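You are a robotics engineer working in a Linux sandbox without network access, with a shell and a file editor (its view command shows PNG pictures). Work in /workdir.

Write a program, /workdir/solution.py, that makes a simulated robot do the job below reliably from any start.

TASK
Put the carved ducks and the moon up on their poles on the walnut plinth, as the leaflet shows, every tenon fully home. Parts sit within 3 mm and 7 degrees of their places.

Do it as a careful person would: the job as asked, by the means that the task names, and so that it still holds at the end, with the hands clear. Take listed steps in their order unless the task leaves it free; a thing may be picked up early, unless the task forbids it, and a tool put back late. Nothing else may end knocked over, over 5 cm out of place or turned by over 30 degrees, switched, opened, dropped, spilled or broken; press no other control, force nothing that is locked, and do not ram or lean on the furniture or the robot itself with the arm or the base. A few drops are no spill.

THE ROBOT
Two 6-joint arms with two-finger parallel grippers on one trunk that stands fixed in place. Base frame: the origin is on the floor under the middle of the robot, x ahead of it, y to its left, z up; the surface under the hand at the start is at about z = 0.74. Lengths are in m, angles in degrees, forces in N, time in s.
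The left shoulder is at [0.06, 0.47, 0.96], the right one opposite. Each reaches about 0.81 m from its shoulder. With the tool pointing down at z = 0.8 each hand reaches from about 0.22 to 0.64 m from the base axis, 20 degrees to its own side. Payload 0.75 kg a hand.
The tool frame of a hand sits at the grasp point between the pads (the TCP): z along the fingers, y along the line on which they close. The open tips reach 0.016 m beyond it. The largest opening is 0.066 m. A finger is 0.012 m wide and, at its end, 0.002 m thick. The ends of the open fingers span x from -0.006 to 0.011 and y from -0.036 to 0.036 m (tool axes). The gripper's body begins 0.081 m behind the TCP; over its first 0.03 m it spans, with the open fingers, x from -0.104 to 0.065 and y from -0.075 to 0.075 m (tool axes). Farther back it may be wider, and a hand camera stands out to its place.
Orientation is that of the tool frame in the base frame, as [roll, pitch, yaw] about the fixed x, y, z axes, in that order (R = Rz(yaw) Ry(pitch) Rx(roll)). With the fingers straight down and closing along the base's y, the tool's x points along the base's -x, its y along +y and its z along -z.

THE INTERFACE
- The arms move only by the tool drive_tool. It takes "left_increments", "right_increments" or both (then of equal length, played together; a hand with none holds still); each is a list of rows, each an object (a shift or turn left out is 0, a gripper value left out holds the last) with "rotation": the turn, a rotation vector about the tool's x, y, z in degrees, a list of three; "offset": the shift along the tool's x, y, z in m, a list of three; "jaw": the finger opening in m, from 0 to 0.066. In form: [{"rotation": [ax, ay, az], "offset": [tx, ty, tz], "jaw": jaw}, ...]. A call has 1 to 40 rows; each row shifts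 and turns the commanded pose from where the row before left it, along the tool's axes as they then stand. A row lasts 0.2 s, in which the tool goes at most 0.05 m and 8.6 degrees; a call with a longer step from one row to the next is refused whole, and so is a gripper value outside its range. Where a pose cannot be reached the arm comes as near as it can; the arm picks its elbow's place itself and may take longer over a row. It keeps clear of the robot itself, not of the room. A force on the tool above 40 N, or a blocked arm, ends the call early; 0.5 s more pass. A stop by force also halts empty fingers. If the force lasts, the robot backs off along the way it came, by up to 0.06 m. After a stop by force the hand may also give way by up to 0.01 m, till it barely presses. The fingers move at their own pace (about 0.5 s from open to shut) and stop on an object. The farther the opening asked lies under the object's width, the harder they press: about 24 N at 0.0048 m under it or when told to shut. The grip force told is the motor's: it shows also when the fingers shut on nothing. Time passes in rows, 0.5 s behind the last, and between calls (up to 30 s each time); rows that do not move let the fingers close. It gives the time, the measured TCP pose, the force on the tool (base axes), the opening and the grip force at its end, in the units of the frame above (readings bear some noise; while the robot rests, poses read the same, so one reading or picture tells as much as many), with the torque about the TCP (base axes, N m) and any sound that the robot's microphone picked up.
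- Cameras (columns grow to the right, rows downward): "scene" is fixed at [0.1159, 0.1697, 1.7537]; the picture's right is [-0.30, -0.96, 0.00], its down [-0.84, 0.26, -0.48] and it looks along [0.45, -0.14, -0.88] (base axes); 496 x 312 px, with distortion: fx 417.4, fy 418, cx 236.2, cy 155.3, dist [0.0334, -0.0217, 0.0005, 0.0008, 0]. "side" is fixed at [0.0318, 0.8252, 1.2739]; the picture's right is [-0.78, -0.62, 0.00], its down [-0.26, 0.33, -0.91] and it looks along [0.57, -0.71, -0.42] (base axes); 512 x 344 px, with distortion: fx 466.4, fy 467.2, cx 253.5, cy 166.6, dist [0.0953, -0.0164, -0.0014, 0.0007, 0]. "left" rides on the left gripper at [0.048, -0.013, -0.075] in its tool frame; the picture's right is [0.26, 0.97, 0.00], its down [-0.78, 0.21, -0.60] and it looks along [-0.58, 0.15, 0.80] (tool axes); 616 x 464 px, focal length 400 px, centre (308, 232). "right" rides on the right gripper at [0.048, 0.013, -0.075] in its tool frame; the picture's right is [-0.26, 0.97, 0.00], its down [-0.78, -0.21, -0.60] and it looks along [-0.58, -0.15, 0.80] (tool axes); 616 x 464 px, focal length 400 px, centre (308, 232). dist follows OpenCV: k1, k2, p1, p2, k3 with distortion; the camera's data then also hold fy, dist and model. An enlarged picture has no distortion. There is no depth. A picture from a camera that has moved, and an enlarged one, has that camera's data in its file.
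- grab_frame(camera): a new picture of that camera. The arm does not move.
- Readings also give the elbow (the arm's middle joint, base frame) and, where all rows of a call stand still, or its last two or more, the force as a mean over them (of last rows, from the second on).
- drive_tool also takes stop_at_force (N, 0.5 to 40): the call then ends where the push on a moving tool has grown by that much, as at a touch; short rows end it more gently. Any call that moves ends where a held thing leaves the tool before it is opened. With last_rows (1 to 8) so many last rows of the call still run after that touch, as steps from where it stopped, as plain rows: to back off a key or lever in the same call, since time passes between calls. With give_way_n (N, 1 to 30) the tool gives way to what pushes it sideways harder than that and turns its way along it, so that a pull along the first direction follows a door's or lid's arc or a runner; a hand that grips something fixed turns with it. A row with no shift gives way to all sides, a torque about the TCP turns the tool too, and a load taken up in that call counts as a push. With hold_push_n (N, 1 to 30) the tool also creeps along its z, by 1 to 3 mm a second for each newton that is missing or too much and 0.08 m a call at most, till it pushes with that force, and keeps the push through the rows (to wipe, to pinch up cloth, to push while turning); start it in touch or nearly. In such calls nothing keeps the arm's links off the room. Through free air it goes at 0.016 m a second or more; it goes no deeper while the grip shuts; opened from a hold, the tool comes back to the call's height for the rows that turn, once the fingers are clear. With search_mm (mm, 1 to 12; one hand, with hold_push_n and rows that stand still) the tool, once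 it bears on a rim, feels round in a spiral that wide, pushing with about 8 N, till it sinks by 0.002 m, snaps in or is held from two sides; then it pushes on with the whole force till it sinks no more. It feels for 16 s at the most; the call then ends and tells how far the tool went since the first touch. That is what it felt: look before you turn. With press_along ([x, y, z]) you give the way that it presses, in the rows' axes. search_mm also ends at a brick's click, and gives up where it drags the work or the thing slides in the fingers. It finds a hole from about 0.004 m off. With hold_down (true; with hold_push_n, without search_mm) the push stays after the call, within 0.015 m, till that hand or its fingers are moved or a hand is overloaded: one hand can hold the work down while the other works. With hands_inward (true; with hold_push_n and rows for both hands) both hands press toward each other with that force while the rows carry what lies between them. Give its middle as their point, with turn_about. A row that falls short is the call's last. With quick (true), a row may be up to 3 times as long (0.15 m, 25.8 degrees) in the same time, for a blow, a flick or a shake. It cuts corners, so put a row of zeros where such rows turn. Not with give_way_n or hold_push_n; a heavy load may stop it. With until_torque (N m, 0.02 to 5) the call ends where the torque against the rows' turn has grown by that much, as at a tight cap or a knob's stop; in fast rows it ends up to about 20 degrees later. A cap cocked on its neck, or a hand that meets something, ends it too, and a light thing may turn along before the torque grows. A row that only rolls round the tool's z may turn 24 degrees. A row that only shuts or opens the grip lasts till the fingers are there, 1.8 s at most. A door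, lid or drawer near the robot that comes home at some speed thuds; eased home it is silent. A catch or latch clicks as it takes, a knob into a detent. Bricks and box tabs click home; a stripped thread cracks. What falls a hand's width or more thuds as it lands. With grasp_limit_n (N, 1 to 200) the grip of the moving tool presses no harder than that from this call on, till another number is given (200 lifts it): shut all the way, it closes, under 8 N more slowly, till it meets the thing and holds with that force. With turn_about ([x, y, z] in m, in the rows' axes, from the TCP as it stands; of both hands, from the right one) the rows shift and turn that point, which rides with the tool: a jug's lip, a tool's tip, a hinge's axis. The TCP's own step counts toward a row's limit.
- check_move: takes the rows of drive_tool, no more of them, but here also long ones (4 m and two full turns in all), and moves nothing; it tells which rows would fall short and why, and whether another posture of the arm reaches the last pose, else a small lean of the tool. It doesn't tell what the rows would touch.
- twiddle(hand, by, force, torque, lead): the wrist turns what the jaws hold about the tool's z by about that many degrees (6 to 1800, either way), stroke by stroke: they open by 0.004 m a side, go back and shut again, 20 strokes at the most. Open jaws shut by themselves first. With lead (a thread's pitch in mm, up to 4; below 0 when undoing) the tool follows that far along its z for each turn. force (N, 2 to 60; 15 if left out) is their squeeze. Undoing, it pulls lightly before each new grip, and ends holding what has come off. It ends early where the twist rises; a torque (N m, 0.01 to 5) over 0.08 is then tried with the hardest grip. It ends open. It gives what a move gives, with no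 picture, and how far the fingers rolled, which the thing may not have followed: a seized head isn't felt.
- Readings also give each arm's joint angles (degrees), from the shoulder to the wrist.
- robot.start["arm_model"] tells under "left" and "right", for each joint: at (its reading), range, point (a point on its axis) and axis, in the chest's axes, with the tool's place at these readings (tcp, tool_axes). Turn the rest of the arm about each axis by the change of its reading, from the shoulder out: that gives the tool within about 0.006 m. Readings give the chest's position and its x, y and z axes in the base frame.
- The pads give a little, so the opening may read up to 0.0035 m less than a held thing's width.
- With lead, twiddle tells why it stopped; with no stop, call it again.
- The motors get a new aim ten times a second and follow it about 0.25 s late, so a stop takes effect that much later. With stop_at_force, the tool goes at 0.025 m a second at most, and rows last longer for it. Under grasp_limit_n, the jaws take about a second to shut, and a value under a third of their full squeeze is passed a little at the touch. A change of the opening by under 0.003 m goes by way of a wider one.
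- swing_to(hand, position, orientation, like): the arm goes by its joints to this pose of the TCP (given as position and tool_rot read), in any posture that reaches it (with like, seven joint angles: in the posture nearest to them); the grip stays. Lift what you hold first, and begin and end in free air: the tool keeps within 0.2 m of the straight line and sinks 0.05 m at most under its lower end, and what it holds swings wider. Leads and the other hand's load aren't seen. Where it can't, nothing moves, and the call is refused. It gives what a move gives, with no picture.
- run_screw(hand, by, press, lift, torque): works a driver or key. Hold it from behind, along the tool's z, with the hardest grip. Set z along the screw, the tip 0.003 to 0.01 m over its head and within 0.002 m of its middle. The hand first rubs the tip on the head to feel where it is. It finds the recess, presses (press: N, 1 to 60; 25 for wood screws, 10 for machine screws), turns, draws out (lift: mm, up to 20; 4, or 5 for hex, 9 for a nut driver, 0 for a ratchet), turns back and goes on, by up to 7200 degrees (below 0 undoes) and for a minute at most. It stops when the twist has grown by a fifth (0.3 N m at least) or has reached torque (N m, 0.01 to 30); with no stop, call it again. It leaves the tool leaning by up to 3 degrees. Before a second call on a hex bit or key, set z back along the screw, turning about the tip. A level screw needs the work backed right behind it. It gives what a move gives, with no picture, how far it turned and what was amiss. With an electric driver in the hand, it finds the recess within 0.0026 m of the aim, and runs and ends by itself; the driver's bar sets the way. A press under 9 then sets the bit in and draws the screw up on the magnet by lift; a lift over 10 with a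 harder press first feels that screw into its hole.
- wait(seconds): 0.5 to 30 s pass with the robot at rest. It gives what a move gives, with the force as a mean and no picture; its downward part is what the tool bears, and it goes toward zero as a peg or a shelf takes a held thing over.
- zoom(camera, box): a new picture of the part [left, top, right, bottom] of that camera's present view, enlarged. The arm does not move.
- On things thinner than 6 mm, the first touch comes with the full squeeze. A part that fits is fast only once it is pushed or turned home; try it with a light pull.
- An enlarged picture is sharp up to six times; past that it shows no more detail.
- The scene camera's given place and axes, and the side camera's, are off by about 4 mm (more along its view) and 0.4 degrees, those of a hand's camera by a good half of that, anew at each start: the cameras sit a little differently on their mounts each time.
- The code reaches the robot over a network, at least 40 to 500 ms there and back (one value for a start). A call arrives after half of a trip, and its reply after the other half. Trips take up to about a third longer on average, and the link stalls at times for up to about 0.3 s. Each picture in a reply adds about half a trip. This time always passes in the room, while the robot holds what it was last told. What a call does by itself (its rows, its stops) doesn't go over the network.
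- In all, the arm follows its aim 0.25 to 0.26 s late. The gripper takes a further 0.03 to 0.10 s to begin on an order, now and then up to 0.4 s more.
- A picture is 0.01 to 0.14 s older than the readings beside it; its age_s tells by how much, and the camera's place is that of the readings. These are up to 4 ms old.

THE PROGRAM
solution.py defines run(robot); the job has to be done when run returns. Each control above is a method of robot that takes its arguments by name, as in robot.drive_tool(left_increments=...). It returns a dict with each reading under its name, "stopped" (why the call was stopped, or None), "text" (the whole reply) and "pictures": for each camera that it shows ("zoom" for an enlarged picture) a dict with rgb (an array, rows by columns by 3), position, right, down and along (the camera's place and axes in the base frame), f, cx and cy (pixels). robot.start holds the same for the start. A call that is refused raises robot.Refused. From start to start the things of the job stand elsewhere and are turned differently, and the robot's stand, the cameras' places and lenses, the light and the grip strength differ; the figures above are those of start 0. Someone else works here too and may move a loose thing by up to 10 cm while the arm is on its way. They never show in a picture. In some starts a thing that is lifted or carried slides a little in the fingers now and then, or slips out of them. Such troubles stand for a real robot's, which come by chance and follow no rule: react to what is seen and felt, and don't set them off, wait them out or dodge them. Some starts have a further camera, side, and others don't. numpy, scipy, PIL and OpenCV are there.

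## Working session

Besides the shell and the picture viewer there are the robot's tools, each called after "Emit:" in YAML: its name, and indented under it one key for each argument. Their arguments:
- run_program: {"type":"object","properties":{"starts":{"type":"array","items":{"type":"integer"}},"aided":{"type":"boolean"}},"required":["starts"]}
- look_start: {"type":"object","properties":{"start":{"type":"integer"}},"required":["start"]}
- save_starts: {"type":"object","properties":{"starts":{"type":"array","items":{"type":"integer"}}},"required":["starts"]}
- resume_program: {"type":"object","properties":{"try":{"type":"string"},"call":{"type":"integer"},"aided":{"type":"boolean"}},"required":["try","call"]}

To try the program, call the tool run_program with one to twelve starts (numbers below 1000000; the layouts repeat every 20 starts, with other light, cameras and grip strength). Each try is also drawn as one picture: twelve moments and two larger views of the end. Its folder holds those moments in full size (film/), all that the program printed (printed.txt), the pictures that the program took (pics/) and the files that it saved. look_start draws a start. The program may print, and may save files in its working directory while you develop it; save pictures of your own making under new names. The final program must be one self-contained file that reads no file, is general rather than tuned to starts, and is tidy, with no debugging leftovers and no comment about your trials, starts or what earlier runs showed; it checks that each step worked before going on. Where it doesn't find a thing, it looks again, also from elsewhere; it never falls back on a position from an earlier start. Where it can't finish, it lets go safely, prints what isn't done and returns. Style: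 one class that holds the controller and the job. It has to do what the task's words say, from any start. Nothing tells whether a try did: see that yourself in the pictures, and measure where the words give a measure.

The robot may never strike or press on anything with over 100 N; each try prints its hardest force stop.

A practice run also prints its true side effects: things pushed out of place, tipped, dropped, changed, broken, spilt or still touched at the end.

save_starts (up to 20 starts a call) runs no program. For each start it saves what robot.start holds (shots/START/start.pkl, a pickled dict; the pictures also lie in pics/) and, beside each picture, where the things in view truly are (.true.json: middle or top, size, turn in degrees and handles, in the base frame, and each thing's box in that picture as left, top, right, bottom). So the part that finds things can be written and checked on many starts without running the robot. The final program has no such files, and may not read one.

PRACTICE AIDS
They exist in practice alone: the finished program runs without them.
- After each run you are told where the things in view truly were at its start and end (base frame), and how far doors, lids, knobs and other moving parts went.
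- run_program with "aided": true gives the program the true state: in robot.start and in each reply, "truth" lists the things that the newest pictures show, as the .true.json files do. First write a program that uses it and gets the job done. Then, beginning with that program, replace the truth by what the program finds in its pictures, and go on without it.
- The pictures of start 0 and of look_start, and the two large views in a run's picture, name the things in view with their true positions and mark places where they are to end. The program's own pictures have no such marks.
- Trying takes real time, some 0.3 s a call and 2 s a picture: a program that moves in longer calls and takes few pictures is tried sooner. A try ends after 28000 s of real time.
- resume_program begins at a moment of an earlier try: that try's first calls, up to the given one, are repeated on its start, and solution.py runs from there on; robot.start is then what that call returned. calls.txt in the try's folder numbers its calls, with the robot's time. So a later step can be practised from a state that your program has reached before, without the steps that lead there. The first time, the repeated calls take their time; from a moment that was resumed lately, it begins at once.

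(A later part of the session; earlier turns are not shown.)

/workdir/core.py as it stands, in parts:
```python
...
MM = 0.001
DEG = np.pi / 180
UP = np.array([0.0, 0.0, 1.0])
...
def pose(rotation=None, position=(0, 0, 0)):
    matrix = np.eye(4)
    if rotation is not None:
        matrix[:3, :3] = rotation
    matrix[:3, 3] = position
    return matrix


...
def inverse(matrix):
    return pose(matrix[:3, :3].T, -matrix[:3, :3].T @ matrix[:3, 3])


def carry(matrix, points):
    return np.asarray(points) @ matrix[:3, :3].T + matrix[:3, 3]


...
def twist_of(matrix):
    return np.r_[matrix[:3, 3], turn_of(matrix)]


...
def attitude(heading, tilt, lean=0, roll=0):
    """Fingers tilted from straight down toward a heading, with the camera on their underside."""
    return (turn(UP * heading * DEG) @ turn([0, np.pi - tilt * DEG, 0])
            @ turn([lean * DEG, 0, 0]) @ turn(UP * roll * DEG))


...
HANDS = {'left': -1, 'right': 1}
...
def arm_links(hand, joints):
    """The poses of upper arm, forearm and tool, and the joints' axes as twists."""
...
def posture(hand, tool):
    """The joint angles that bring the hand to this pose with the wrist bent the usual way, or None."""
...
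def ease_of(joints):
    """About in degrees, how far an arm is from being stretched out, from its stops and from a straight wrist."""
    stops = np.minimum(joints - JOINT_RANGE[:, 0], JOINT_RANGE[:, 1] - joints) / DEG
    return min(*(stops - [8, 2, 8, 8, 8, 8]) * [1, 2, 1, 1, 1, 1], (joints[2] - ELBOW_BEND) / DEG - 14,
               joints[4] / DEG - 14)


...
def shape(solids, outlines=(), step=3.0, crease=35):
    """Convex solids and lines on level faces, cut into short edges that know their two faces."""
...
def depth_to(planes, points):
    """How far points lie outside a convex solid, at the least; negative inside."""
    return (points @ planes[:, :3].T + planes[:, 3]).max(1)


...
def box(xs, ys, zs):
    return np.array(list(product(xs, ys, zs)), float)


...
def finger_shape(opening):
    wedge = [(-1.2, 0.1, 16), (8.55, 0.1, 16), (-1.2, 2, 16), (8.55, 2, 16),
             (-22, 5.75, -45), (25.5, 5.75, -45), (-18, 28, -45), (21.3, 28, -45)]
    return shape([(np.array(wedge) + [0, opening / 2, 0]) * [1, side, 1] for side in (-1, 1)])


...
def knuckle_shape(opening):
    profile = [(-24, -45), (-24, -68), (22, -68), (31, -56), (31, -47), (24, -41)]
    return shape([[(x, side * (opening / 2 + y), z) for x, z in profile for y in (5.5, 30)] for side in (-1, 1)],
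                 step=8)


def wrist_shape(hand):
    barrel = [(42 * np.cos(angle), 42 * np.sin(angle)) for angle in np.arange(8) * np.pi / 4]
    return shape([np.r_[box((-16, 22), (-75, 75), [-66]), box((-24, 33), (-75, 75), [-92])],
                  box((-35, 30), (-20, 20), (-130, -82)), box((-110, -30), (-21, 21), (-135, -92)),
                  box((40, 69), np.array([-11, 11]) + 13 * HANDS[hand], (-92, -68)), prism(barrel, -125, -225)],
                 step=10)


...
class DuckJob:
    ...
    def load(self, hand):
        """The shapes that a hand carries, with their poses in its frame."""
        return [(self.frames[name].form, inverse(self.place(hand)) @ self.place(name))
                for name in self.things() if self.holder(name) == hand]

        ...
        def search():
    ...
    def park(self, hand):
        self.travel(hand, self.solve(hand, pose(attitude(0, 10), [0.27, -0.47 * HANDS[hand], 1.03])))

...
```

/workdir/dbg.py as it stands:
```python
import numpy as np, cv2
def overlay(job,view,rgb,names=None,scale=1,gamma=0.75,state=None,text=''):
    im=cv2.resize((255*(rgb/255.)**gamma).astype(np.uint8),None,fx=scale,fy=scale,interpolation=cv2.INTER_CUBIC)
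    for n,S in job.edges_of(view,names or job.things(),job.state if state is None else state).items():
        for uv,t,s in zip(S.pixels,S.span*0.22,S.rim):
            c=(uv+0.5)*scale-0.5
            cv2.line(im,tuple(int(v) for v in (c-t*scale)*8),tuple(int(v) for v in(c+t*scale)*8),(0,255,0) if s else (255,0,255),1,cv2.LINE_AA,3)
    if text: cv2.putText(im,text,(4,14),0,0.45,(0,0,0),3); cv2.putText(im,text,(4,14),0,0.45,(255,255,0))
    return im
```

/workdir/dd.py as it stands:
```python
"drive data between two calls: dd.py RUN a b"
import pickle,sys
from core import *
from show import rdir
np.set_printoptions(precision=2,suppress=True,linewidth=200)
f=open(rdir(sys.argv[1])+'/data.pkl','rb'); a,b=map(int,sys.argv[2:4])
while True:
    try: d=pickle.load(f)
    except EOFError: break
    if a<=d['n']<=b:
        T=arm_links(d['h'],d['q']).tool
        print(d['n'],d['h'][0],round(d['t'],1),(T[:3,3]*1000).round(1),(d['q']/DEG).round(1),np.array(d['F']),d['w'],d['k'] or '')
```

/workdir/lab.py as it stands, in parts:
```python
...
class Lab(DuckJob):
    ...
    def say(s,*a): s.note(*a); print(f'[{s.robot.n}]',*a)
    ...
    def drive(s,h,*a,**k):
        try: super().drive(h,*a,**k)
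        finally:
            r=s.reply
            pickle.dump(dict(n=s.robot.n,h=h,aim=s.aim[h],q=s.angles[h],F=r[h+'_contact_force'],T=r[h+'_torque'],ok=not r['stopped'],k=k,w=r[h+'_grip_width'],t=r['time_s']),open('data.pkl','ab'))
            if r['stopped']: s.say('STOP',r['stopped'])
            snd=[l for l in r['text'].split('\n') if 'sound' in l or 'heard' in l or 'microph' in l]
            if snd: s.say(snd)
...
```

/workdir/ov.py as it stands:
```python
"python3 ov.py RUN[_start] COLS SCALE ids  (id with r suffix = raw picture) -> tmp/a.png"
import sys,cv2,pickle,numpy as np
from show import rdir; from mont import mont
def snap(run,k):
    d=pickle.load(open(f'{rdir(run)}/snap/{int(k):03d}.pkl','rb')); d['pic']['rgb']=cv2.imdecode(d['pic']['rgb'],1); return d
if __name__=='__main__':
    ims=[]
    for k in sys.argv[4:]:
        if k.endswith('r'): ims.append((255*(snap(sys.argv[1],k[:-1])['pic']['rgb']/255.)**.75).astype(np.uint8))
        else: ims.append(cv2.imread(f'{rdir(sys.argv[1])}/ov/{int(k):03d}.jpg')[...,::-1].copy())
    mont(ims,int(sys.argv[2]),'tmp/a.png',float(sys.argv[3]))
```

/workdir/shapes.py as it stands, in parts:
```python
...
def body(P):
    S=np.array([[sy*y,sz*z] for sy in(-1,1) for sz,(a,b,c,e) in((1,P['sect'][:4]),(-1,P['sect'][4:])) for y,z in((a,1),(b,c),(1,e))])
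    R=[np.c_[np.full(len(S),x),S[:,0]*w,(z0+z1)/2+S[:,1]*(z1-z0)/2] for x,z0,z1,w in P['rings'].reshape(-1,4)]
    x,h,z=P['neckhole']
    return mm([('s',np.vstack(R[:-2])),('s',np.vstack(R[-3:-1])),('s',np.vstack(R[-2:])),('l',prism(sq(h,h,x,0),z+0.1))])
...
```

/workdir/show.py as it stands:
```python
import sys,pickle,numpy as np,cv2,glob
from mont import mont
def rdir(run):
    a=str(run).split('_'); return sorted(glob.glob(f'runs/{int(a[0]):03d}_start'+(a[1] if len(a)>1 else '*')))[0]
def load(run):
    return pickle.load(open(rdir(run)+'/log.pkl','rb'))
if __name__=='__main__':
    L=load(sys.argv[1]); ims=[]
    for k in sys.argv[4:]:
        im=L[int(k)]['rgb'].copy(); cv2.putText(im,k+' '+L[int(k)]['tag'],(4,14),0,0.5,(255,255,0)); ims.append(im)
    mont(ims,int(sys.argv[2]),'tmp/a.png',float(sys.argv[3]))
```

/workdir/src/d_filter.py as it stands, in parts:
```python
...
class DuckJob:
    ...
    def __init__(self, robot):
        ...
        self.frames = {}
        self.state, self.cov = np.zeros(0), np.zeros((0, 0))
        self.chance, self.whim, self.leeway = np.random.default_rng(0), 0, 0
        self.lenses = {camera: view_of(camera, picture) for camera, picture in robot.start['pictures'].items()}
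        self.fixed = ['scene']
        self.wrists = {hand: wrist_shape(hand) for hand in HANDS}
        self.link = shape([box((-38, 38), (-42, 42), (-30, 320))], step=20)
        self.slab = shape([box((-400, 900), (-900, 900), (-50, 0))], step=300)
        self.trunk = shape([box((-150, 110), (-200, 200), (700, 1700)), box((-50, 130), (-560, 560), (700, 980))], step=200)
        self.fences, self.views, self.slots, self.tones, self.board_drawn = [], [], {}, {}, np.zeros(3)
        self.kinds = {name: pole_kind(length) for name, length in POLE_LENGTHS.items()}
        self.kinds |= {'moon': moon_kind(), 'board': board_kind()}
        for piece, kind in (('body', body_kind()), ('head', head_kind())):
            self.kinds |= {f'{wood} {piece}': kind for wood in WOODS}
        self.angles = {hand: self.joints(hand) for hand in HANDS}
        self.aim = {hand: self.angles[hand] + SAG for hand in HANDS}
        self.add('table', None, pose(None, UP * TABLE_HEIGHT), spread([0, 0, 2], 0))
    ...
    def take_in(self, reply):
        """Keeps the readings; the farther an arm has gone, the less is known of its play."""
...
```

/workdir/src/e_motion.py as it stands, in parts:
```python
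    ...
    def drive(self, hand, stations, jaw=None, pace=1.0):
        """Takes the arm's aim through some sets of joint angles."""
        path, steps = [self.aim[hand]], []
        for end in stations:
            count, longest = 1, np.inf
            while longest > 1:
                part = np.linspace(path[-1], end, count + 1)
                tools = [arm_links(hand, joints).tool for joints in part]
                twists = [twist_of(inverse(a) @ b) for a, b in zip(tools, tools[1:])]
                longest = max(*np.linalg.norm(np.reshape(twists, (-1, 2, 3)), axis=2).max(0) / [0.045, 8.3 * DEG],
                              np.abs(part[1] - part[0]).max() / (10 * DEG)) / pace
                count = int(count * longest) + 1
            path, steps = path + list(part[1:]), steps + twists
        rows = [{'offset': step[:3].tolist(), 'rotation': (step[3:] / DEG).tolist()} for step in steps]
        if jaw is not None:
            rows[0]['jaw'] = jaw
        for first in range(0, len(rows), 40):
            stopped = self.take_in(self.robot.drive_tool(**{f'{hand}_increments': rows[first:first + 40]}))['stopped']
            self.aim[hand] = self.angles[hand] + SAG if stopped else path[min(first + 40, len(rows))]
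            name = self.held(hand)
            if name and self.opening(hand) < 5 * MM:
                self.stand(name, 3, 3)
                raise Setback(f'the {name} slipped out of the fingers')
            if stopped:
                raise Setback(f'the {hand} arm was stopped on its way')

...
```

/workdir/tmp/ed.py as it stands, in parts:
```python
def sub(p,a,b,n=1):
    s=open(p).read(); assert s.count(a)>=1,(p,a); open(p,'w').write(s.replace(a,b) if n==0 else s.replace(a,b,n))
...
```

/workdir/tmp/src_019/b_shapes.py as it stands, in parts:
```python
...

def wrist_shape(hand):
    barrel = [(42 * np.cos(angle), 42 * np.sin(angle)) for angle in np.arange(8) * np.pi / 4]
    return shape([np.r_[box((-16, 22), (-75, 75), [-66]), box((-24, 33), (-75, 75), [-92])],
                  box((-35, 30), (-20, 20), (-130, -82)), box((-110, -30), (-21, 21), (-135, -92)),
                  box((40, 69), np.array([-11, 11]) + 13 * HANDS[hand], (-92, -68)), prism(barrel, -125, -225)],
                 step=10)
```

```bash
cd /workdir && grep -H "out of reach" runs/024*/replies.txt runs/019*/replies.txt | cut -c1-230;  grep -A22 -E "^#(218) " runs/024_start26/replies.txt | cut -c1-330; python3 dd.py 24_26 205 216
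```

```text
runs/024_start26/replies.txt:right hand out of reach, approached as far as the arm can: row 2 (row 2: the arm would meet the robot's body; short by 0.008 m and 0.0 degrees)
runs/024_start26/replies.txt:right hand out of reach, approached as far as the arm can: row 2 (row 2: the arm would meet the robot's body; short by 0.029 m and 2.0 degrees)
runs/024_start26/replies.txt:right hand out of reach, approached as far as the arm can: row 1 (row 1: the arm would meet the robot's body; short by 0.004 m and 1.0 degrees)
runs/024_start26/replies.txt:right hand out of reach, approached as far as the arm can: row 1 (row 1: the arm would meet the robot's body; short by 0.005 m and 0.0 degrees)
runs/024_start26/replies.txt:right hand out of reach, approached as far as the arm can: row 1 (row 1: the arm would meet the robot's body; short by 0.004 m and 2.0 degrees)
runs/024_start26/replies.txt:right hand out of reach, approached as far as the arm can: row 1 (row 1: the arm would meet the robot's body; short by 0.004 m and 1.0 degrees)
runs/024_start29/replies.txt:right hand out of reach, approached as far as the arm can: row 3 (row 3: the arm would meet the robot's body; short by 0.009 m and 0.0 degrees)
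runs/024_start29/replies.txt:right hand out of reach, approached as far as the arm can: row 2 (row 2: the arm would meet the robot's body; short by 0.025 m and 0.0 degrees)
runs/024_start29/replies.txt:right hand out of reach, approached as far as the arm can: row 1 (row 1: the arm would meet the robot's body; short by 0.004 m and 1.0 degrees)
runs/024_start29/replies.txt:right hand out of reach, approached as far as the arm can: row 1 (row 1: the arm would meet the robot's body; short by 0.004 m and 0.0 degrees)
runs/024_start29/replies.txt:right hand out of reach, approached as far as the arm can: row 7 (row 7: the arm would meet the robot's body; short by 0.003 m and 2.0 degrees)
#218 drive_tool []
time_s: 337.9
left_position: [0.5685, 0.2442, 0.8599]
left_tool_rot: [-178.5, 29.4, -174.6]
left_contact_force: [-1.8, 0.0, -1.3]
left_torque: [0.0, -0.02, 0.0]
left_grip_width: 0.0266
left_finger_force: 0.0
left_joint angles: [29.2, 32.1, 0.0, 87.7, -25.1, 37.3, 51.2]
left_elbow: [0.2392, 0.3662, 1.1834]
right_position: [0.3329, -0.1879, 0.7748]
right_tool_rot: [-174.4, -29.7, -0.7]
right_contact_force: [3.2, 5.4, -4.3]
right_torque: [-0.05, -0.04, -0.01]
right_grip_width: 0.0438
right_finger_force: 0.1
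right_joint angles: [56.5, 23.4, 0.0, 128.3, -74.1, 22.1, -55.5]
right_elbow: [0.156, -0.3263, 1.2106]
right hand out of reach, approached as far as the arm can: row 2 (row 2: the arm would meet the robot's body; short by 0.029 m and 2.0 degrees)
right joints allow a turn about the tool's z of: [0.0, -120.0]
chest position: [0.0, 0.0, 0.9599]
chest axes: [[1.0, 0.0, 0.0], [0.0, 1.0, 0.0], [0.0, 0.0, 1.0]]
#219 drive_tool []
205 r 316.6 [ 425.7 -184.7  767.1] [ 45.5  31.2 113.9 -62.3  20.  -78.6] [-3.6 -3.3  2.7] 0.044 
206 r 318.3 [ 423.3 -186.4  765.6] [ 45.6  31.2 114.2 -61.8  20.2 -79. ] [-5.1 -4.2  3.2] 0.044 
207 r 319.9 [ 425.  -185.4  765.6] [ 45.5  31.4 113.7 -60.7  20.3 -80.2] [-5.1 -3.7  2.7] 0.044 
208 r 320.6 [ 425.1 -185.2  765.7] [ 45.5  31.4 113.6 -60.6  20.3 -80.4] [ 0.2  0.1 -0.6] 0.044 
209 r 322.2 [ 426.1 -185.   766.4] [ 45.5  31.4 113.7 -62.   20.2 -79. ] [2.2 2.3 0.5] 0.0316 {'jaw': 0}
210 r 326.9 [ 335.9 -189.9  765. ] [ 56.1  25.3 127.3 -73.2  22.2 -56.7] [ 4.2  5.  -1.9] 0.0316 {'pace': 0.15}
211 r 327.7 [ 335.4 -190.2  764.8] [ 56.1  25.3 127.4 -73.7  22.2 -56.1] [1.1 1.4 0.4] 0.0316 
212 r 328.7 [ 335.6 -189.6  765. ] [ 56.1  25.3 127.5 -74.3  22.1 -55.4] [ 1.5  1.3 -0.1] 0.0438 {'jaw': 0.0436}
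213 r 329.7 [ 335.  -187.1  767.5] [ 56.5  25.  127.4 -74.3  22.4 -55. ] [ 4.9  4.5 -3.7] 0.0438 
214 l 330.5 [568.  244.5 859.1] [ 29.2  32.   87.9 -25.1  37.2  51.3] [ 0.6  0.  -2. ] 0.0266 
215 r 331.3 [ 334.2 -186.9  767.5] [ 56.5  24.9 127.5 -74.2  22.2 -55.1] [-0.6  0.8 -1.2] 0.0438 
```

```bash
cd /workdir && cat > solution.py <<'E'
import sys; sys.path.insert(0,"/workdir")
from lab import *
def run(robot):
    s=Lab(robot); rng=np.random.default_rng(1); out=[]
    for h in HANDS: s.park(h)
    def row(a,b):
        t=twist_of(inverse(a)@b); return {'offset':t[:3].tolist(),'rotation':(t[3:]/DEG).tolist()}
    while len(out)<260:
        h='right' if len(out)%4 else 'left'; sg=-HANDS[h]
        R=attitude(rng.uniform(-120,120),rng.uniform(0,90),rng.normal(0,10),rng.uniform(-180,180))
        p=np.array([0.42,sg*rng.uniform(-0.1,0.6),rng.uniform(0.76,1.1)])
        tools=[pose(R,p-[0.012*k,0,0]) for k in range(28)]; Q=[posture(h,t) for t in tools]
        n=next((i for i,q in enumerate(Q) if q is None or ease_of(q)<0),28)
        if n<12: continue
        way=[arm_links(h,q).tool for q in np.linspace(s.aim[h],Q[0],12)]+tools[1:n]
        rows=[row(a,b) for a,b in zip(way,way[1:])]
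        try: t=robot.check_move(**{h+'_increments':rows})['text']
        except robot.Refused as e: t='REFUSED '+str(e)
        out.append((h,Q[:n],t))
        if len(out)<12: print(n,t[:400])
    pickle.dump(out,open('probe.pkl','wb'))
E
```

```text
(no output)
```

Emit:
run_program:
  starts: [26]

```text
start 26: the program ran to its end; ended at 34 s after 262 calls; force stops 0; side effects: none; picture: runs/025_start26/film.png
truly, at the start (base frame, m): walnut plinth middle [0.55, 0.13, 0.758], turned -90.0 degrees; shortest pole middle [0.52, 0.363, 0.787], turned -90.0 degrees; cherry duck body middle [0.587, -0.11, 0.767], turned -90.0 degrees; cherry duck head middle [0.523, -0.216, 0.781], turned -90.0 degrees; short pole middle [0.521, 0.493, 0.8], turned -90.0 degrees; black duck body middle [0.459, -0.11, 0.767], turned -90.0 degrees; black duck head middle [0.651, -0.216, 0.781], turned -90.0 degrees; middle pole middle [0.521, 0.428, 0.812], turned -90.0 degrees; pale duck body middle [0.523, -0.11, 0.767], turned -90.0 degrees; pale duck head middle [0.459, -0.216, 0.781], turned -90.0 degrees; long pole middle [0.621, 0.492, 0.825], turned -90.0 degrees; walnut duck body middle [0.651, -0.11, 0.767], turned -90.0 degrees; walnut duck head middle [0.587, -0.216, 0.781], turned -90.0 degrees; longest pole middle [0.621, 0.427, 0.837], turned -90.0 degrees; gilded moon middle [0.62, 0.362, 0.789], turned -90.0 degrees; duck board middle [0.555, -0.155, 0.751], turned -90.0 degrees
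truly, at the end (base frame, m): walnut plinth middle [0.55, 0.13, 0.758], turned -90.0 degrees; shortest pole middle [0.52, 0.363, 0.787], turned -90.0 degrees; cherry duck body middle [0.587, -0.11, 0.767], turned -90.0 degrees; cherry duck head middle [0.523, -0.216, 0.781], turned -90.0 degrees; short pole middle [0.521, 0.493, 0.8], turned -90.0 degrees; black duck body middle [0.459, -0.11, 0.767], turned -90.0 degrees; black duck head middle [0.651, -0.216, 0.781], turned -90.0 degrees; middle pole middle [0.521, 0.428, 0.812], turned -90.0 degrees; pale duck body middle [0.523, -0.11, 0.767], turned -90.0 degrees; pale duck head middle [0.459, -0.216, 0.781], turned -90.0 degrees; long pole middle [0.621, 0.492, 0.825], turned -90.0 degrees; walnut duck body middle [0.651, -0.11, 0.767], turned -90.0 degrees; walnut duck head middle [0.587, -0.216, 0.781], turned -90.0 degrees; longest pole middle [0.621, 0.427, 0.837], turned -90.0 degrees; gilded moon middle [0.62, 0.362, 0.789], turned -90.0 degrees; blue duster middle [0.484, 0.624, 0.755]
28 left hand would fall short: row 20, 21, 22, 23, 24, 25, 26, 27, 28, 29, 30, 31, 32, 33, 34, 35, 36, 37, 38 (row 20: the arm would meet the robot's body; short by 0.008 m and 0.0 degrees; no clear posture reaches the last pose from here; it does with the tool turned by [0.0, 28.0, -10.0] degrees about the base axes)
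28 right hand would fall short: row 31, 32, 33, 34, 35, 36, 37, 38 (row 31: the arm would meet the robot's body; short by 0.005 m and 0.0 degrees; no clear posture reaches the last pose from here)
28 every row is in reach
25 every row is in reach
26 every row is in reach
28 every row is in reach
15 every row is in reach
26 right hand would fall short: row 29, 30, 31, 32, 33, 34, 35, 36 (row 29: the arm would meet the robot's body; short by 0.006 m and 0.0 degrees; no clear posture reaches the last pose from here)
20 every row is in reach
26 every row is in reach
28 right hand would fall short: row 21, 22, 23, 24, 25, 26, 27, 28, 29, 30, 31, 32, 33, 34, 35, 36, 37, 38 (row 21: the arm would meet the robot's body; short by 0.003 m and 0.0 degrees; no clear posture reaches the last pose from here)
```

```bash
cd /workdir && cat > t21.py <<'E'
import pickle,re
from core import *
np.set_printoptions(precision=0,suppress=True,linewidth=200)
out=pickle.load(open('runs/025_start26/probe.pkl','rb'))
import collections; C=collections.Counter(); hit=[]; free=[]
for h,Q,t in out:
    m=re.search(r'\(row (\d+): ([^;]*); short by ([\d.]+)',t)
    C[m.group(2) if m else t[:30]]+=1
    if not m: free+=[(h,q) for q in Q]; continue
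    k=int(m.group(1))-11
    if k>=1 and 'body' in m.group(2):
        T=arm_links(h,Q[k]).tool; T[0,3]+=float(m.group(3)); hit.append((h,posture(h,T))); free+=[(h,q) for q in Q[:k]]
print(C,len(hit),len(free)); pickle.dump((hit,free),open('tmp/hits.pkl','wb'))
rows=[]
for h,q in hit:
    L=arm_links(h,q); P=carry(L.tool,np.r_[wrist_shape(h).corners,finger_shape(66).corners,knuckle_shape(66).corners]); i=P[:,0].argmin(); w=carry(L.tool,-UP*0.2)
    sg=np.array([1,-HANDS[h],1])*1000
    rows.append((P[i]*sg,carry(inverse(L.tool),P[i])*1000,w*sg,L.tool[:3,3]*sg))
for r in sorted(rows,key=lambda r:r[0][1])[::3]: print(*r)
E
python3 t21.py
```

```text
Counter({'every row is in reach': 136, "the arm would meet the robot's body": 121, "the arm can't take that pose from this posture": 3}) 121 5260
[128. -64. 866.] [  42.    0. -225.] [170. -46. 883.] [342. -86. 788.]
[  92.  -12. 1042.] [  30.  -30. -225.] [ 139.  -10. 1032.] [204.  40. 850.]
[162.   2. 836.] [  42.    0. -225.] [202.  30. 833.] [383. -54. 817.]
[ 86.  35. 966.] [   0.  -42. -225.] [131.  52. 958.] [285. -73. 934.]
[160.  63. 891.] [-24. -75. -92.] [241. 163. 928.] [237. -21. 849.]
[160.  84. 839.] [-110.   21.  -92.] [269.  79. 950.] [241. 193. 788.]
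[161.  95. 914.] [ 22. -75. -66.] [ 271.   59. 1017.] [218. 141. 843.]
[ 92. 107. 882.] [ -42.   -0. -225.] [121. 120. 919.] [320. 118. 904.]
[ 91. 121. 916.] [ 22. -75. -66.] [200. 228. 943.] [150.  40. 897.]
[175. 139. 832.] [-110.   21. -135.] [237.  83. 931.] [298. 261. 863.]
[ 81. 153. 930.] [-110.   21. -135.] [ 186.  141. 1004.] [205. 183. 810.]
[149. 173. 924.] [ 69.  24. -68.] [ 240.  136. 1038.] [209. 171. 844.]
[140. 215. 919.] [-110.  -21. -135.] [200. 325. 887.] [278. 149. 833.]
[166. 230. 868.] [-24.  75. -92.] [247. 280. 962.] [242. 207. 776.]
[131. 243. 964.] [-110.   21. -135.] [ 216.  332. 1002.] [233. 248. 821.]
[  -1.  286. 1118.] [  30.   30. -225.] [  44.  303. 1114.] [107. 386. 943.]
[171. 303. 853.] [-110.  -21. -135.] [255. 285. 949.] [317. 359. 774.]
[112. 309. 888.] [   0.  -42. -225.] [160. 300. 895.] [300. 410. 804.]
[180. 322. 780.] [  9. -35.  16.] [325. 441. 894.] [219. 321. 774.]
[174. 346. 781.] [ 31.  63. -47.] [304. 451. 797.] [217. 274. 767.]
[124. 358. 963.] [-110.  -21. -135.] [190. 469. 975.] [252. 327. 848.]
[172. 368. 782.] [ 22.  75. -66.] [285. 472. 805.] [228. 283. 769.]
[175. 384. 821.] [-110.   21. -135.] [237. 368. 933.] [294. 511. 806.]
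[161. 392. 799.] [  42.    0. -225.] [207. 393. 815.] [326. 548. 775.]
[120. 411. 926.] [  42.   -0. -225.] [167. 395. 925.] [291. 451. 779.]
[150. 420. 961.] [ 22. -75. -66.] [ 259.  458. 1065.] [204. 427. 875.]
[ 88. 451. 977.] [-110.   21. -135.] [ 158.  411. 1079.] [249. 477. 913.]
[144. 465. 902.] [-110.   21.  -92.] [288. 525. 893.] [213. 340. 878.]
[148. 467. 924.] [-110.   21.  -92.] [289. 404. 944.] [220. 561. 840.]
[  91.  470. 1006.] [-24. -75. -92.] [ 149.  542. 1103.] [185. 427. 943.]
[115. 489. 954.] [-110.  -21.  -92.] [262. 445. 983.] [180. 594. 878.]
[  85.  503. 1127.] [   0.   42. -225.] [ 130.  487. 1116.] [187. 475. 924.]
[  87.  512. 1095.] [  30.   30. -225.] [ 132.  521. 1079.] [188. 461. 896.]
[122. 542. 896.] [-110.   21.  -92.] [247. 629. 926.] [220. 448. 845.]
[122. 547. 953.] [-110.  -21.  -92.] [ 216.  478. 1056.] [210. 485. 856.]
[143. 553. 898.] [  30.  -30. -225.] [190. 541. 893.] [246. 349. 890.]
[177. 560. 834.] [-110.   21. -135.] [279. 633. 868.] [303. 438. 832.]
[166. 571. 839.] [ 33. -75. -92.] [223. 619. 952.] [264. 556. 766.]
[148. 619. 888.] [ -42.   -0. -225.] [194. 615. 902.] [341. 582. 770.]
[142. 632. 751.] [ 31. -63. -47.] [252. 732. 830.] [177. 557. 768.]
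[134. 675. 868.] [-110.  -21. -135.] [205. 638. 970.] [251. 573. 786.]
```

```bash
cd /workdir && cat > t22.py <<'E'
import pickle
from core import *
import matplotlib
E
python3 t22.py 2>&1 | tail -1; cat > t22.py <<'E'
import pickle
from core import *
np.set_printoptions(precision=0,suppress=True,linewidth=200)
hit,free=pickle.load(open('tmp/hits.pkl','rb'))
link=shape([box((-38, 38), (-42, 42), (-30, 320))], step=20); W={h:wrist_shape(h) for h in HANDS}
def pts(h,q):
    L=arm_links(h,q); P=np.r_[carry(L.tool,np.r_[W[h].points,finger_shape(66).corners,knuckle_shape(66).corners])]; return P*[1,-HANDS[h],1]*1000
# occupancy of free samples: smallest x reached by the hand per (y,z) cell
M=np.full((16,11),999.)
for h,q in free:
    P=pts(h,q); iy=((P[:,1]+100)//60).astype(int); iz=((P[:,2]-720)//40).astype(int); ok=(iy>=0)&(iy<16)&(iz>=0)&(iz<11)
    np.minimum.at(M,(iy[ok],iz[ok]),P[ok,0])
print('z from',np.arange(11)*40+720)
for i in range(16): print(i*60-100,M[i])
H=[pts(h,q) for h,q in hit if q is not None]
for x1,z1,x2,z2 in product((175,185,195),(860,890,920),(100,130,150),(1000,)):
    T=shape([[(x,y,z) for x,z in((-100,700),(x1,700),(x1,z1),(x2,z2),(-100,z2)) for y in(-720,720)]],step=900)
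    g=np.array([depth_to(T.planes[0],P*MM).min()*1000 for P in H]); print(x1,z1,x2,z2,np.percentile(g,[5,50,85,95,100]),(g>0).sum())
E
python3 t22.py
```

```text
ModuleNotFoundError: No module named 'matplotlib'
z from [ 720  760  800  840  880  920  960 1000 1040 1080 1120]
-100 [ 281.  242.  175.  134.   -3.  -41. -132. -132. -130. -127. -124.]
-40 [ 216.  181.  163.   83.   -9.  -52. -125. -131. -130. -128. -127.]
20 [ 188.  171.  152.   35.  -24.  -87. -110. -113. -119. -111.  -98.]
80 [ 193.  173.  152.   18.  -10.  -79. -113. -111.  -86. -115. -128.]
140 [ 204.  175.  157.  102.   -8.  -36.  -94. -131. -128.  -62. -121.]
200 [ 232.  179.  171.   59.  -37.  -76.  -86. -133. -127. -121.  -64.]
260 [ 176.  167.  133.   60.   30.  -79.  -78. -129. -127. -112. -104.]
320 [ 179.  164.  145.   73.   62.   33.  -34.  -70.  -68. -114. -102.]
380 [173. 159. 159. 147.  97.  45.  25. -17. -12. -26. -40.]
440 [182. 176. 170. 160. 139.  97.  89.  27.  14.  24.  27.]
500 [153. 181. 174. 150.  75.  12.  12.  28.   1.  -5.  -6.]
560 [152. 159. 160. 111.  76.  14.  22. -37. -24. -24. -25.]
620 [145. 155. 144. 120.  79.  29.  29. -42. -48. -23. -47.]
680 [999. 193. 172. 147. 160.  66.  66.  -3.  -5.  -3. -33.]
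740 [999. 233. 214. 224. 999. 999. 999. 999. 999. 999. 310.]
800 [999. 999. 999. 999. 999. 999. 999. 999. 999. 999. 999.]
175 860 100 1000 [-63. -16.  -3.   2.   8.] 10
175 860 130 1000 [-72. -22.  -5.   0.   5.] 7
175 860 150 1000 [-76. -32.  -7.  -0.   5.] 6
175 890 100 1000 [-71. -22.  -5.   0.   8.] 8
175 890 130 1000 [-77. -27.  -7.  -0.   5.] 6
175 890 150 1000 [-78. -34. -10.  -0.   5.] 6
175 920 100 1000 [-79. -27.  -7.   0.   8.] 7
175 920 130 1000 [-79. -34.  -9.  -0.   5.] 6
175 920 150 1000 [-81. -38. -10.  -0.   5.] 6
185 860 100 1000 [-68. -23. -11.  -5.   8.] 2
185 860 130 1000 [-76. -28. -14.  -9.  -4.] 0
185 860 150 1000 [-80. -36. -17. -10.  -5.] 0
185 890 100 1000 [-76. -29. -15.  -8.   8.] 2
185 890 130 1000 [-85. -33. -17. -10.  -5.] 0
185 890 150 1000 [-87. -39. -19. -10.  -5.] 0
185 920 100 1000 [-85. -36. -17.  -8.   8.] 1
185 920 130 1000 [-89. -39. -19. -10.  -5.] 0
185 920 150 1000 [-89. -44. -19. -10.  -5.] 0
195 860 100 1000 [-72. -30. -18. -14.   8.] 2
195 860 130 1000 [-83. -36. -23. -19.  -4.] 0
195 860 150 1000 [-88. -41. -24. -19. -12.] 0
195 890 100 1000 [-80. -37. -22. -15.   8.] 1
195 890 130 1000 [-92. -40. -25. -19.  -5.] 0
195 890 150 1000 [-95. -45. -26. -19. -12.] 0
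195 920 100 1000 [-91. -43. -25. -15.   8.] 1
195 920 130 1000 [-95. -46. -26. -19.  -7.] 0
195 920 150 1000 [-98. -51. -27. -19. -12.] 0
```

```bash
cd /workdir && python3 - <<'E'
from ed import *
sub('src/d_filter.py',"self.trunk = shape([box((-150, 110), (-200, 200), (700, 1700)), box((-50, 130), (-560, 560), (700, 980))], step=200)","self.trunk = trunk_shape()")
sub('src/b_shapes.py','''def wrist_shape(hand):''','''def trunk_shape():
    """The room that the arms leave to the robot's own body."""
    stand = np.r_[box((-150, 192), (-720, 720), (700, 860)), box((-150, 130), (-720, 720), [1000])]
    return shape([stand, box((-150, 110), (-200, 200), (700, 1700))], step=200)


def wrist_shape(hand):''')
sub('src/e_motion.py','''            stopped = self.take_in(self.robot.drive_tool(**{f'{hand}_increments': rows[first:first + 40]}))['stopped']
''','''            self.take_in(self.robot.drive_tool(**{f'{hand}_increments': rows[first:first + 40]}))
            stopped = self.reply['stopped'] or 'out of reach' in self.reply['text']
''')
sub('lab.py',"if r['stopped']: s.say('STOP',r['stopped'])","if r['stopped'] or 'out of reach' in r['text']: s.say('STOP',r['stopped'],[l for l in r['text'].split('\\n') if 'out of reach' in l])")
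E
./mk.sh; sed -n '/===== install walnut head/,/===== install walnut head t=172/p' runs/024_start20/notes.txt | grep -v measure | cut -c1-190 | head -70
```

```text
[1000] ===== install walnut head t=1541
[1000] route walnut head 9.4s cost 7.2 right (-1, 0, 39.5) [-0. -0. -1.] -> left (-2.4, 0, 12)
[1000] grasp walnut head right
[1004] pic 273 right f400 2.0s plinth:62 board:74 middleP:80 longestP:81 shortP:75 walnutH:84 blackH:81
[1008] pic 274 right f400 3.3s plinth:63 board:77 middleP:83 shortP:74 walnutH:84 blackH:81
[1014] shut [ 1.15  1.01 -0.4  -0.07  0.34 -0.1 ] [-1.3 -1.2  0. ] [ 0.1  -0.05 -0.02] 13.0 33.1
[1020] pic 275 right f400 2.6s plinth:80 board:77 shortP:69 blackH:82 walnutH:81
[1020] in hand [-1.85  1.28 -0.88  1.3   0.39 -0.31] [0.46 0.28 0.66 0.38 0.43 0.36] 13.0 33.1
[1020] route walnut head 1.5s cost 6.2 right None [ 0.   -0.01 -1.  ] -> left (-2.4, 0, 12)
[1022] grasp walnut head left
[1027] pic 276 left f400 1.4s board:84 walnutH:72
[1027] pic 277 right f400 2.4s board:89 walnutH:53
[1032] pic 278 left f400 0.6s board:82 walnutH:78
[1032] pic 279 right f400 0.5s board:90 walnutH:55
[1039] shut [ 0.69 -1.23 -0.36  0.    0.09 -0.07] [-0.6  0.7  0.7] [0.02 0.01 0.13] 13.6 32.7
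[1046] pic 280 left f400 0.8s board:85 walnutH:82
[1046] pic 281 right f400 0.7s board:90 walnutH:82
[1047] in hand [-1.81 -0.4  -1.95 -2.94  4.82 -0.53] [0.2  0.44 0.27 0.37 0.25 0.37] 12.9 32.8
[1047] route walnut head 0.1s cost 1.5 left None [-0.33 -0.66 -0.68]
[1047] mount walnut head
[1047] checkpoint m_walnut_head
[1053] pic 282 right f400 4.2s plinth:80 board:89 rack:78 middleP:81 longestP:80 longP:64 paleB:78 moon:83 walnutB:87 shortP:80 shortestP:54 blackB:81 cherryB:85 paleH:82 cherryH:76 walnutH:
[1053] pic 283 left f400 2.4s plinth:91 walnutB:89 walnutH:51
[1053]    see [ 5.72 -2.59 37.26 -1.93 -0.51 -2.08] [0.44 0.44 0.49 0.58 0.5  0.75]
[1054]    glide [-3.28 -0.36 20.01 -0.42  0.49  0.45] [-6.2  4.9  1.7]
[1055]    settle [-0.14 -0.21 18.08  0.26 -0.06 -0.14] [0.5 0.  2.3]
[1061] pic 284 right f1704 1.8s longestP:89 longP:82 moon:85 walnutB:80 walnutH:64
[1061] pic 285 left f400 2.5s plinth:91 walnutB:89 walnutH:53
[1061] pic 286 scene f1776 0.9s plinth:81 rack:80 longestP:86 longP:83 moon:86 walnutB:88 walnutH:43
[1061] pic 287 side f2782 0.1s 
[1061] RECALL walnut head
[1061] pic 284 right f1704 1.4s longestP:89 longP:82 moon:86 walnutB:80 walnutH:80
[1061] pic 285 left f400 0.9s plinth:91 walnutB:89 walnutH:51
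[1061] pic 286 scene f1776 0.5s plinth:82 rack:87 longestP:86 longP:82 moon:87 walnutB:88 walnutH:51
[1061] pic 287 side f2782 0.1s 
[1061] recall walnut head True
[1061]    see [-0.24 -0.46 17.46  2.78  1.02 -8.14] [0.19 0.14 0.13 0.22 0.25 0.32]
[1064]    settle [-1.26 -1.12 15.58 -0.19 -0.03  0.22] [-2.5  1.8  3.1]
[1065]    glide [ 0.98 -0.57 10.35 -0.   -0.23 -0.36] [ 1.6 -1.9  2.6]
[1066]    glide [-0.55 -0.37 10.26  0.35  0.15 -0.08] [-5.6  5.5  2.9]
[1067]    glide [ 0.71  0.72  9.66  0.55 -0.43 -0.  ] [-6.1  4.6  5.2]
[1068]    glide [ 0.86  0.98  9.05  0.49 -0.27 -0.07] [0.4 0.  6.7]
[1069]    glide [-0.43  0.37  8.65  0.3   0.18  0.07] [-2.4  0.3  7.3]
[1070]    glide [ 1.69 -1.16  7.86  0.19  0.12 -0.2 ] [-0.5  0.2  8.6]
[1071]    glide [ 2.68  0.22  6.33  0.88 -0.02 -0.59] [-1.  -0.9 12. ]
[1072]    glide [-1.99  2.71  1.    0.17 -0.42  0.54] [-2.5  3.  11.3]
[1076] pic 288 right f1720 0.6s longestP:85 longP:71 moon:86
[1076] pic 289 left f400 1.5s plinth:90 rack:63 walnutB:30 walnutH:38
[1076] RECALL walnut head
[1076] recall walnut head False
[1076] RECALL walnut body
[1076] pic 288 right f1720 1.4s longestP:84 longP:34 moon:83
[1076] pic 289 left f400 1.3s plinth:89 rack:60 walnutB:69 walnutH:39
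[1076] recall walnut body True
[1076] t=1675 FAIL install walnut head Setback('the walnut head is not where it was') see:981<check:1560<mount:1581<install:1609
[1076] ===== recover walnut head False t=1675
[1082] pic 290 left f400 1.5s plinth:79 rack:81 walnutH:38
[1082] RECALL walnut head
[1082] recall walnut head False
[1088] FIND plinth
[1093] pic 292 scene f914 0.8s plinth:90 board:84 rack:83 middleP:76 longestP:89 longP:84 paleB:77 moon:81 walnutB:77 blackB:87 cherryB:86 paleH:77 cherryH:82 walnutH:45
[1093] pic 293 side f1310 0.4s plinth:72 board:85 rack:88 walnutH:86 blackH:86
[1093] found plinth True table [549.51 126.73 761.84] pics 3
[1093] FIND board
[1098] pic 295 scene f943 1.0s plinth:89 board:85 middleP:78 paleB:78 moon:83 blackB:87 paleH:78 blackH:83
[1098] pic 296 side f1045 0.4s plinth:47 board:86 rack:89 walnutH:88 blackH:88
[1098] found board True table [ 471.72 -154.32  754.5 ] pics 3
[1098] FIND rack
[1102] pic 298 scene f1092 1.3s plinth:89 rack:84 walnutB:78 cherryB:75
[1102] pic 299 side f1918 0.5s rack:86
```

```bash
cd /workdir && python3 ov.py 24_20 3 0.75 277 280 283 284 285 289
```

```text
(no output)
```

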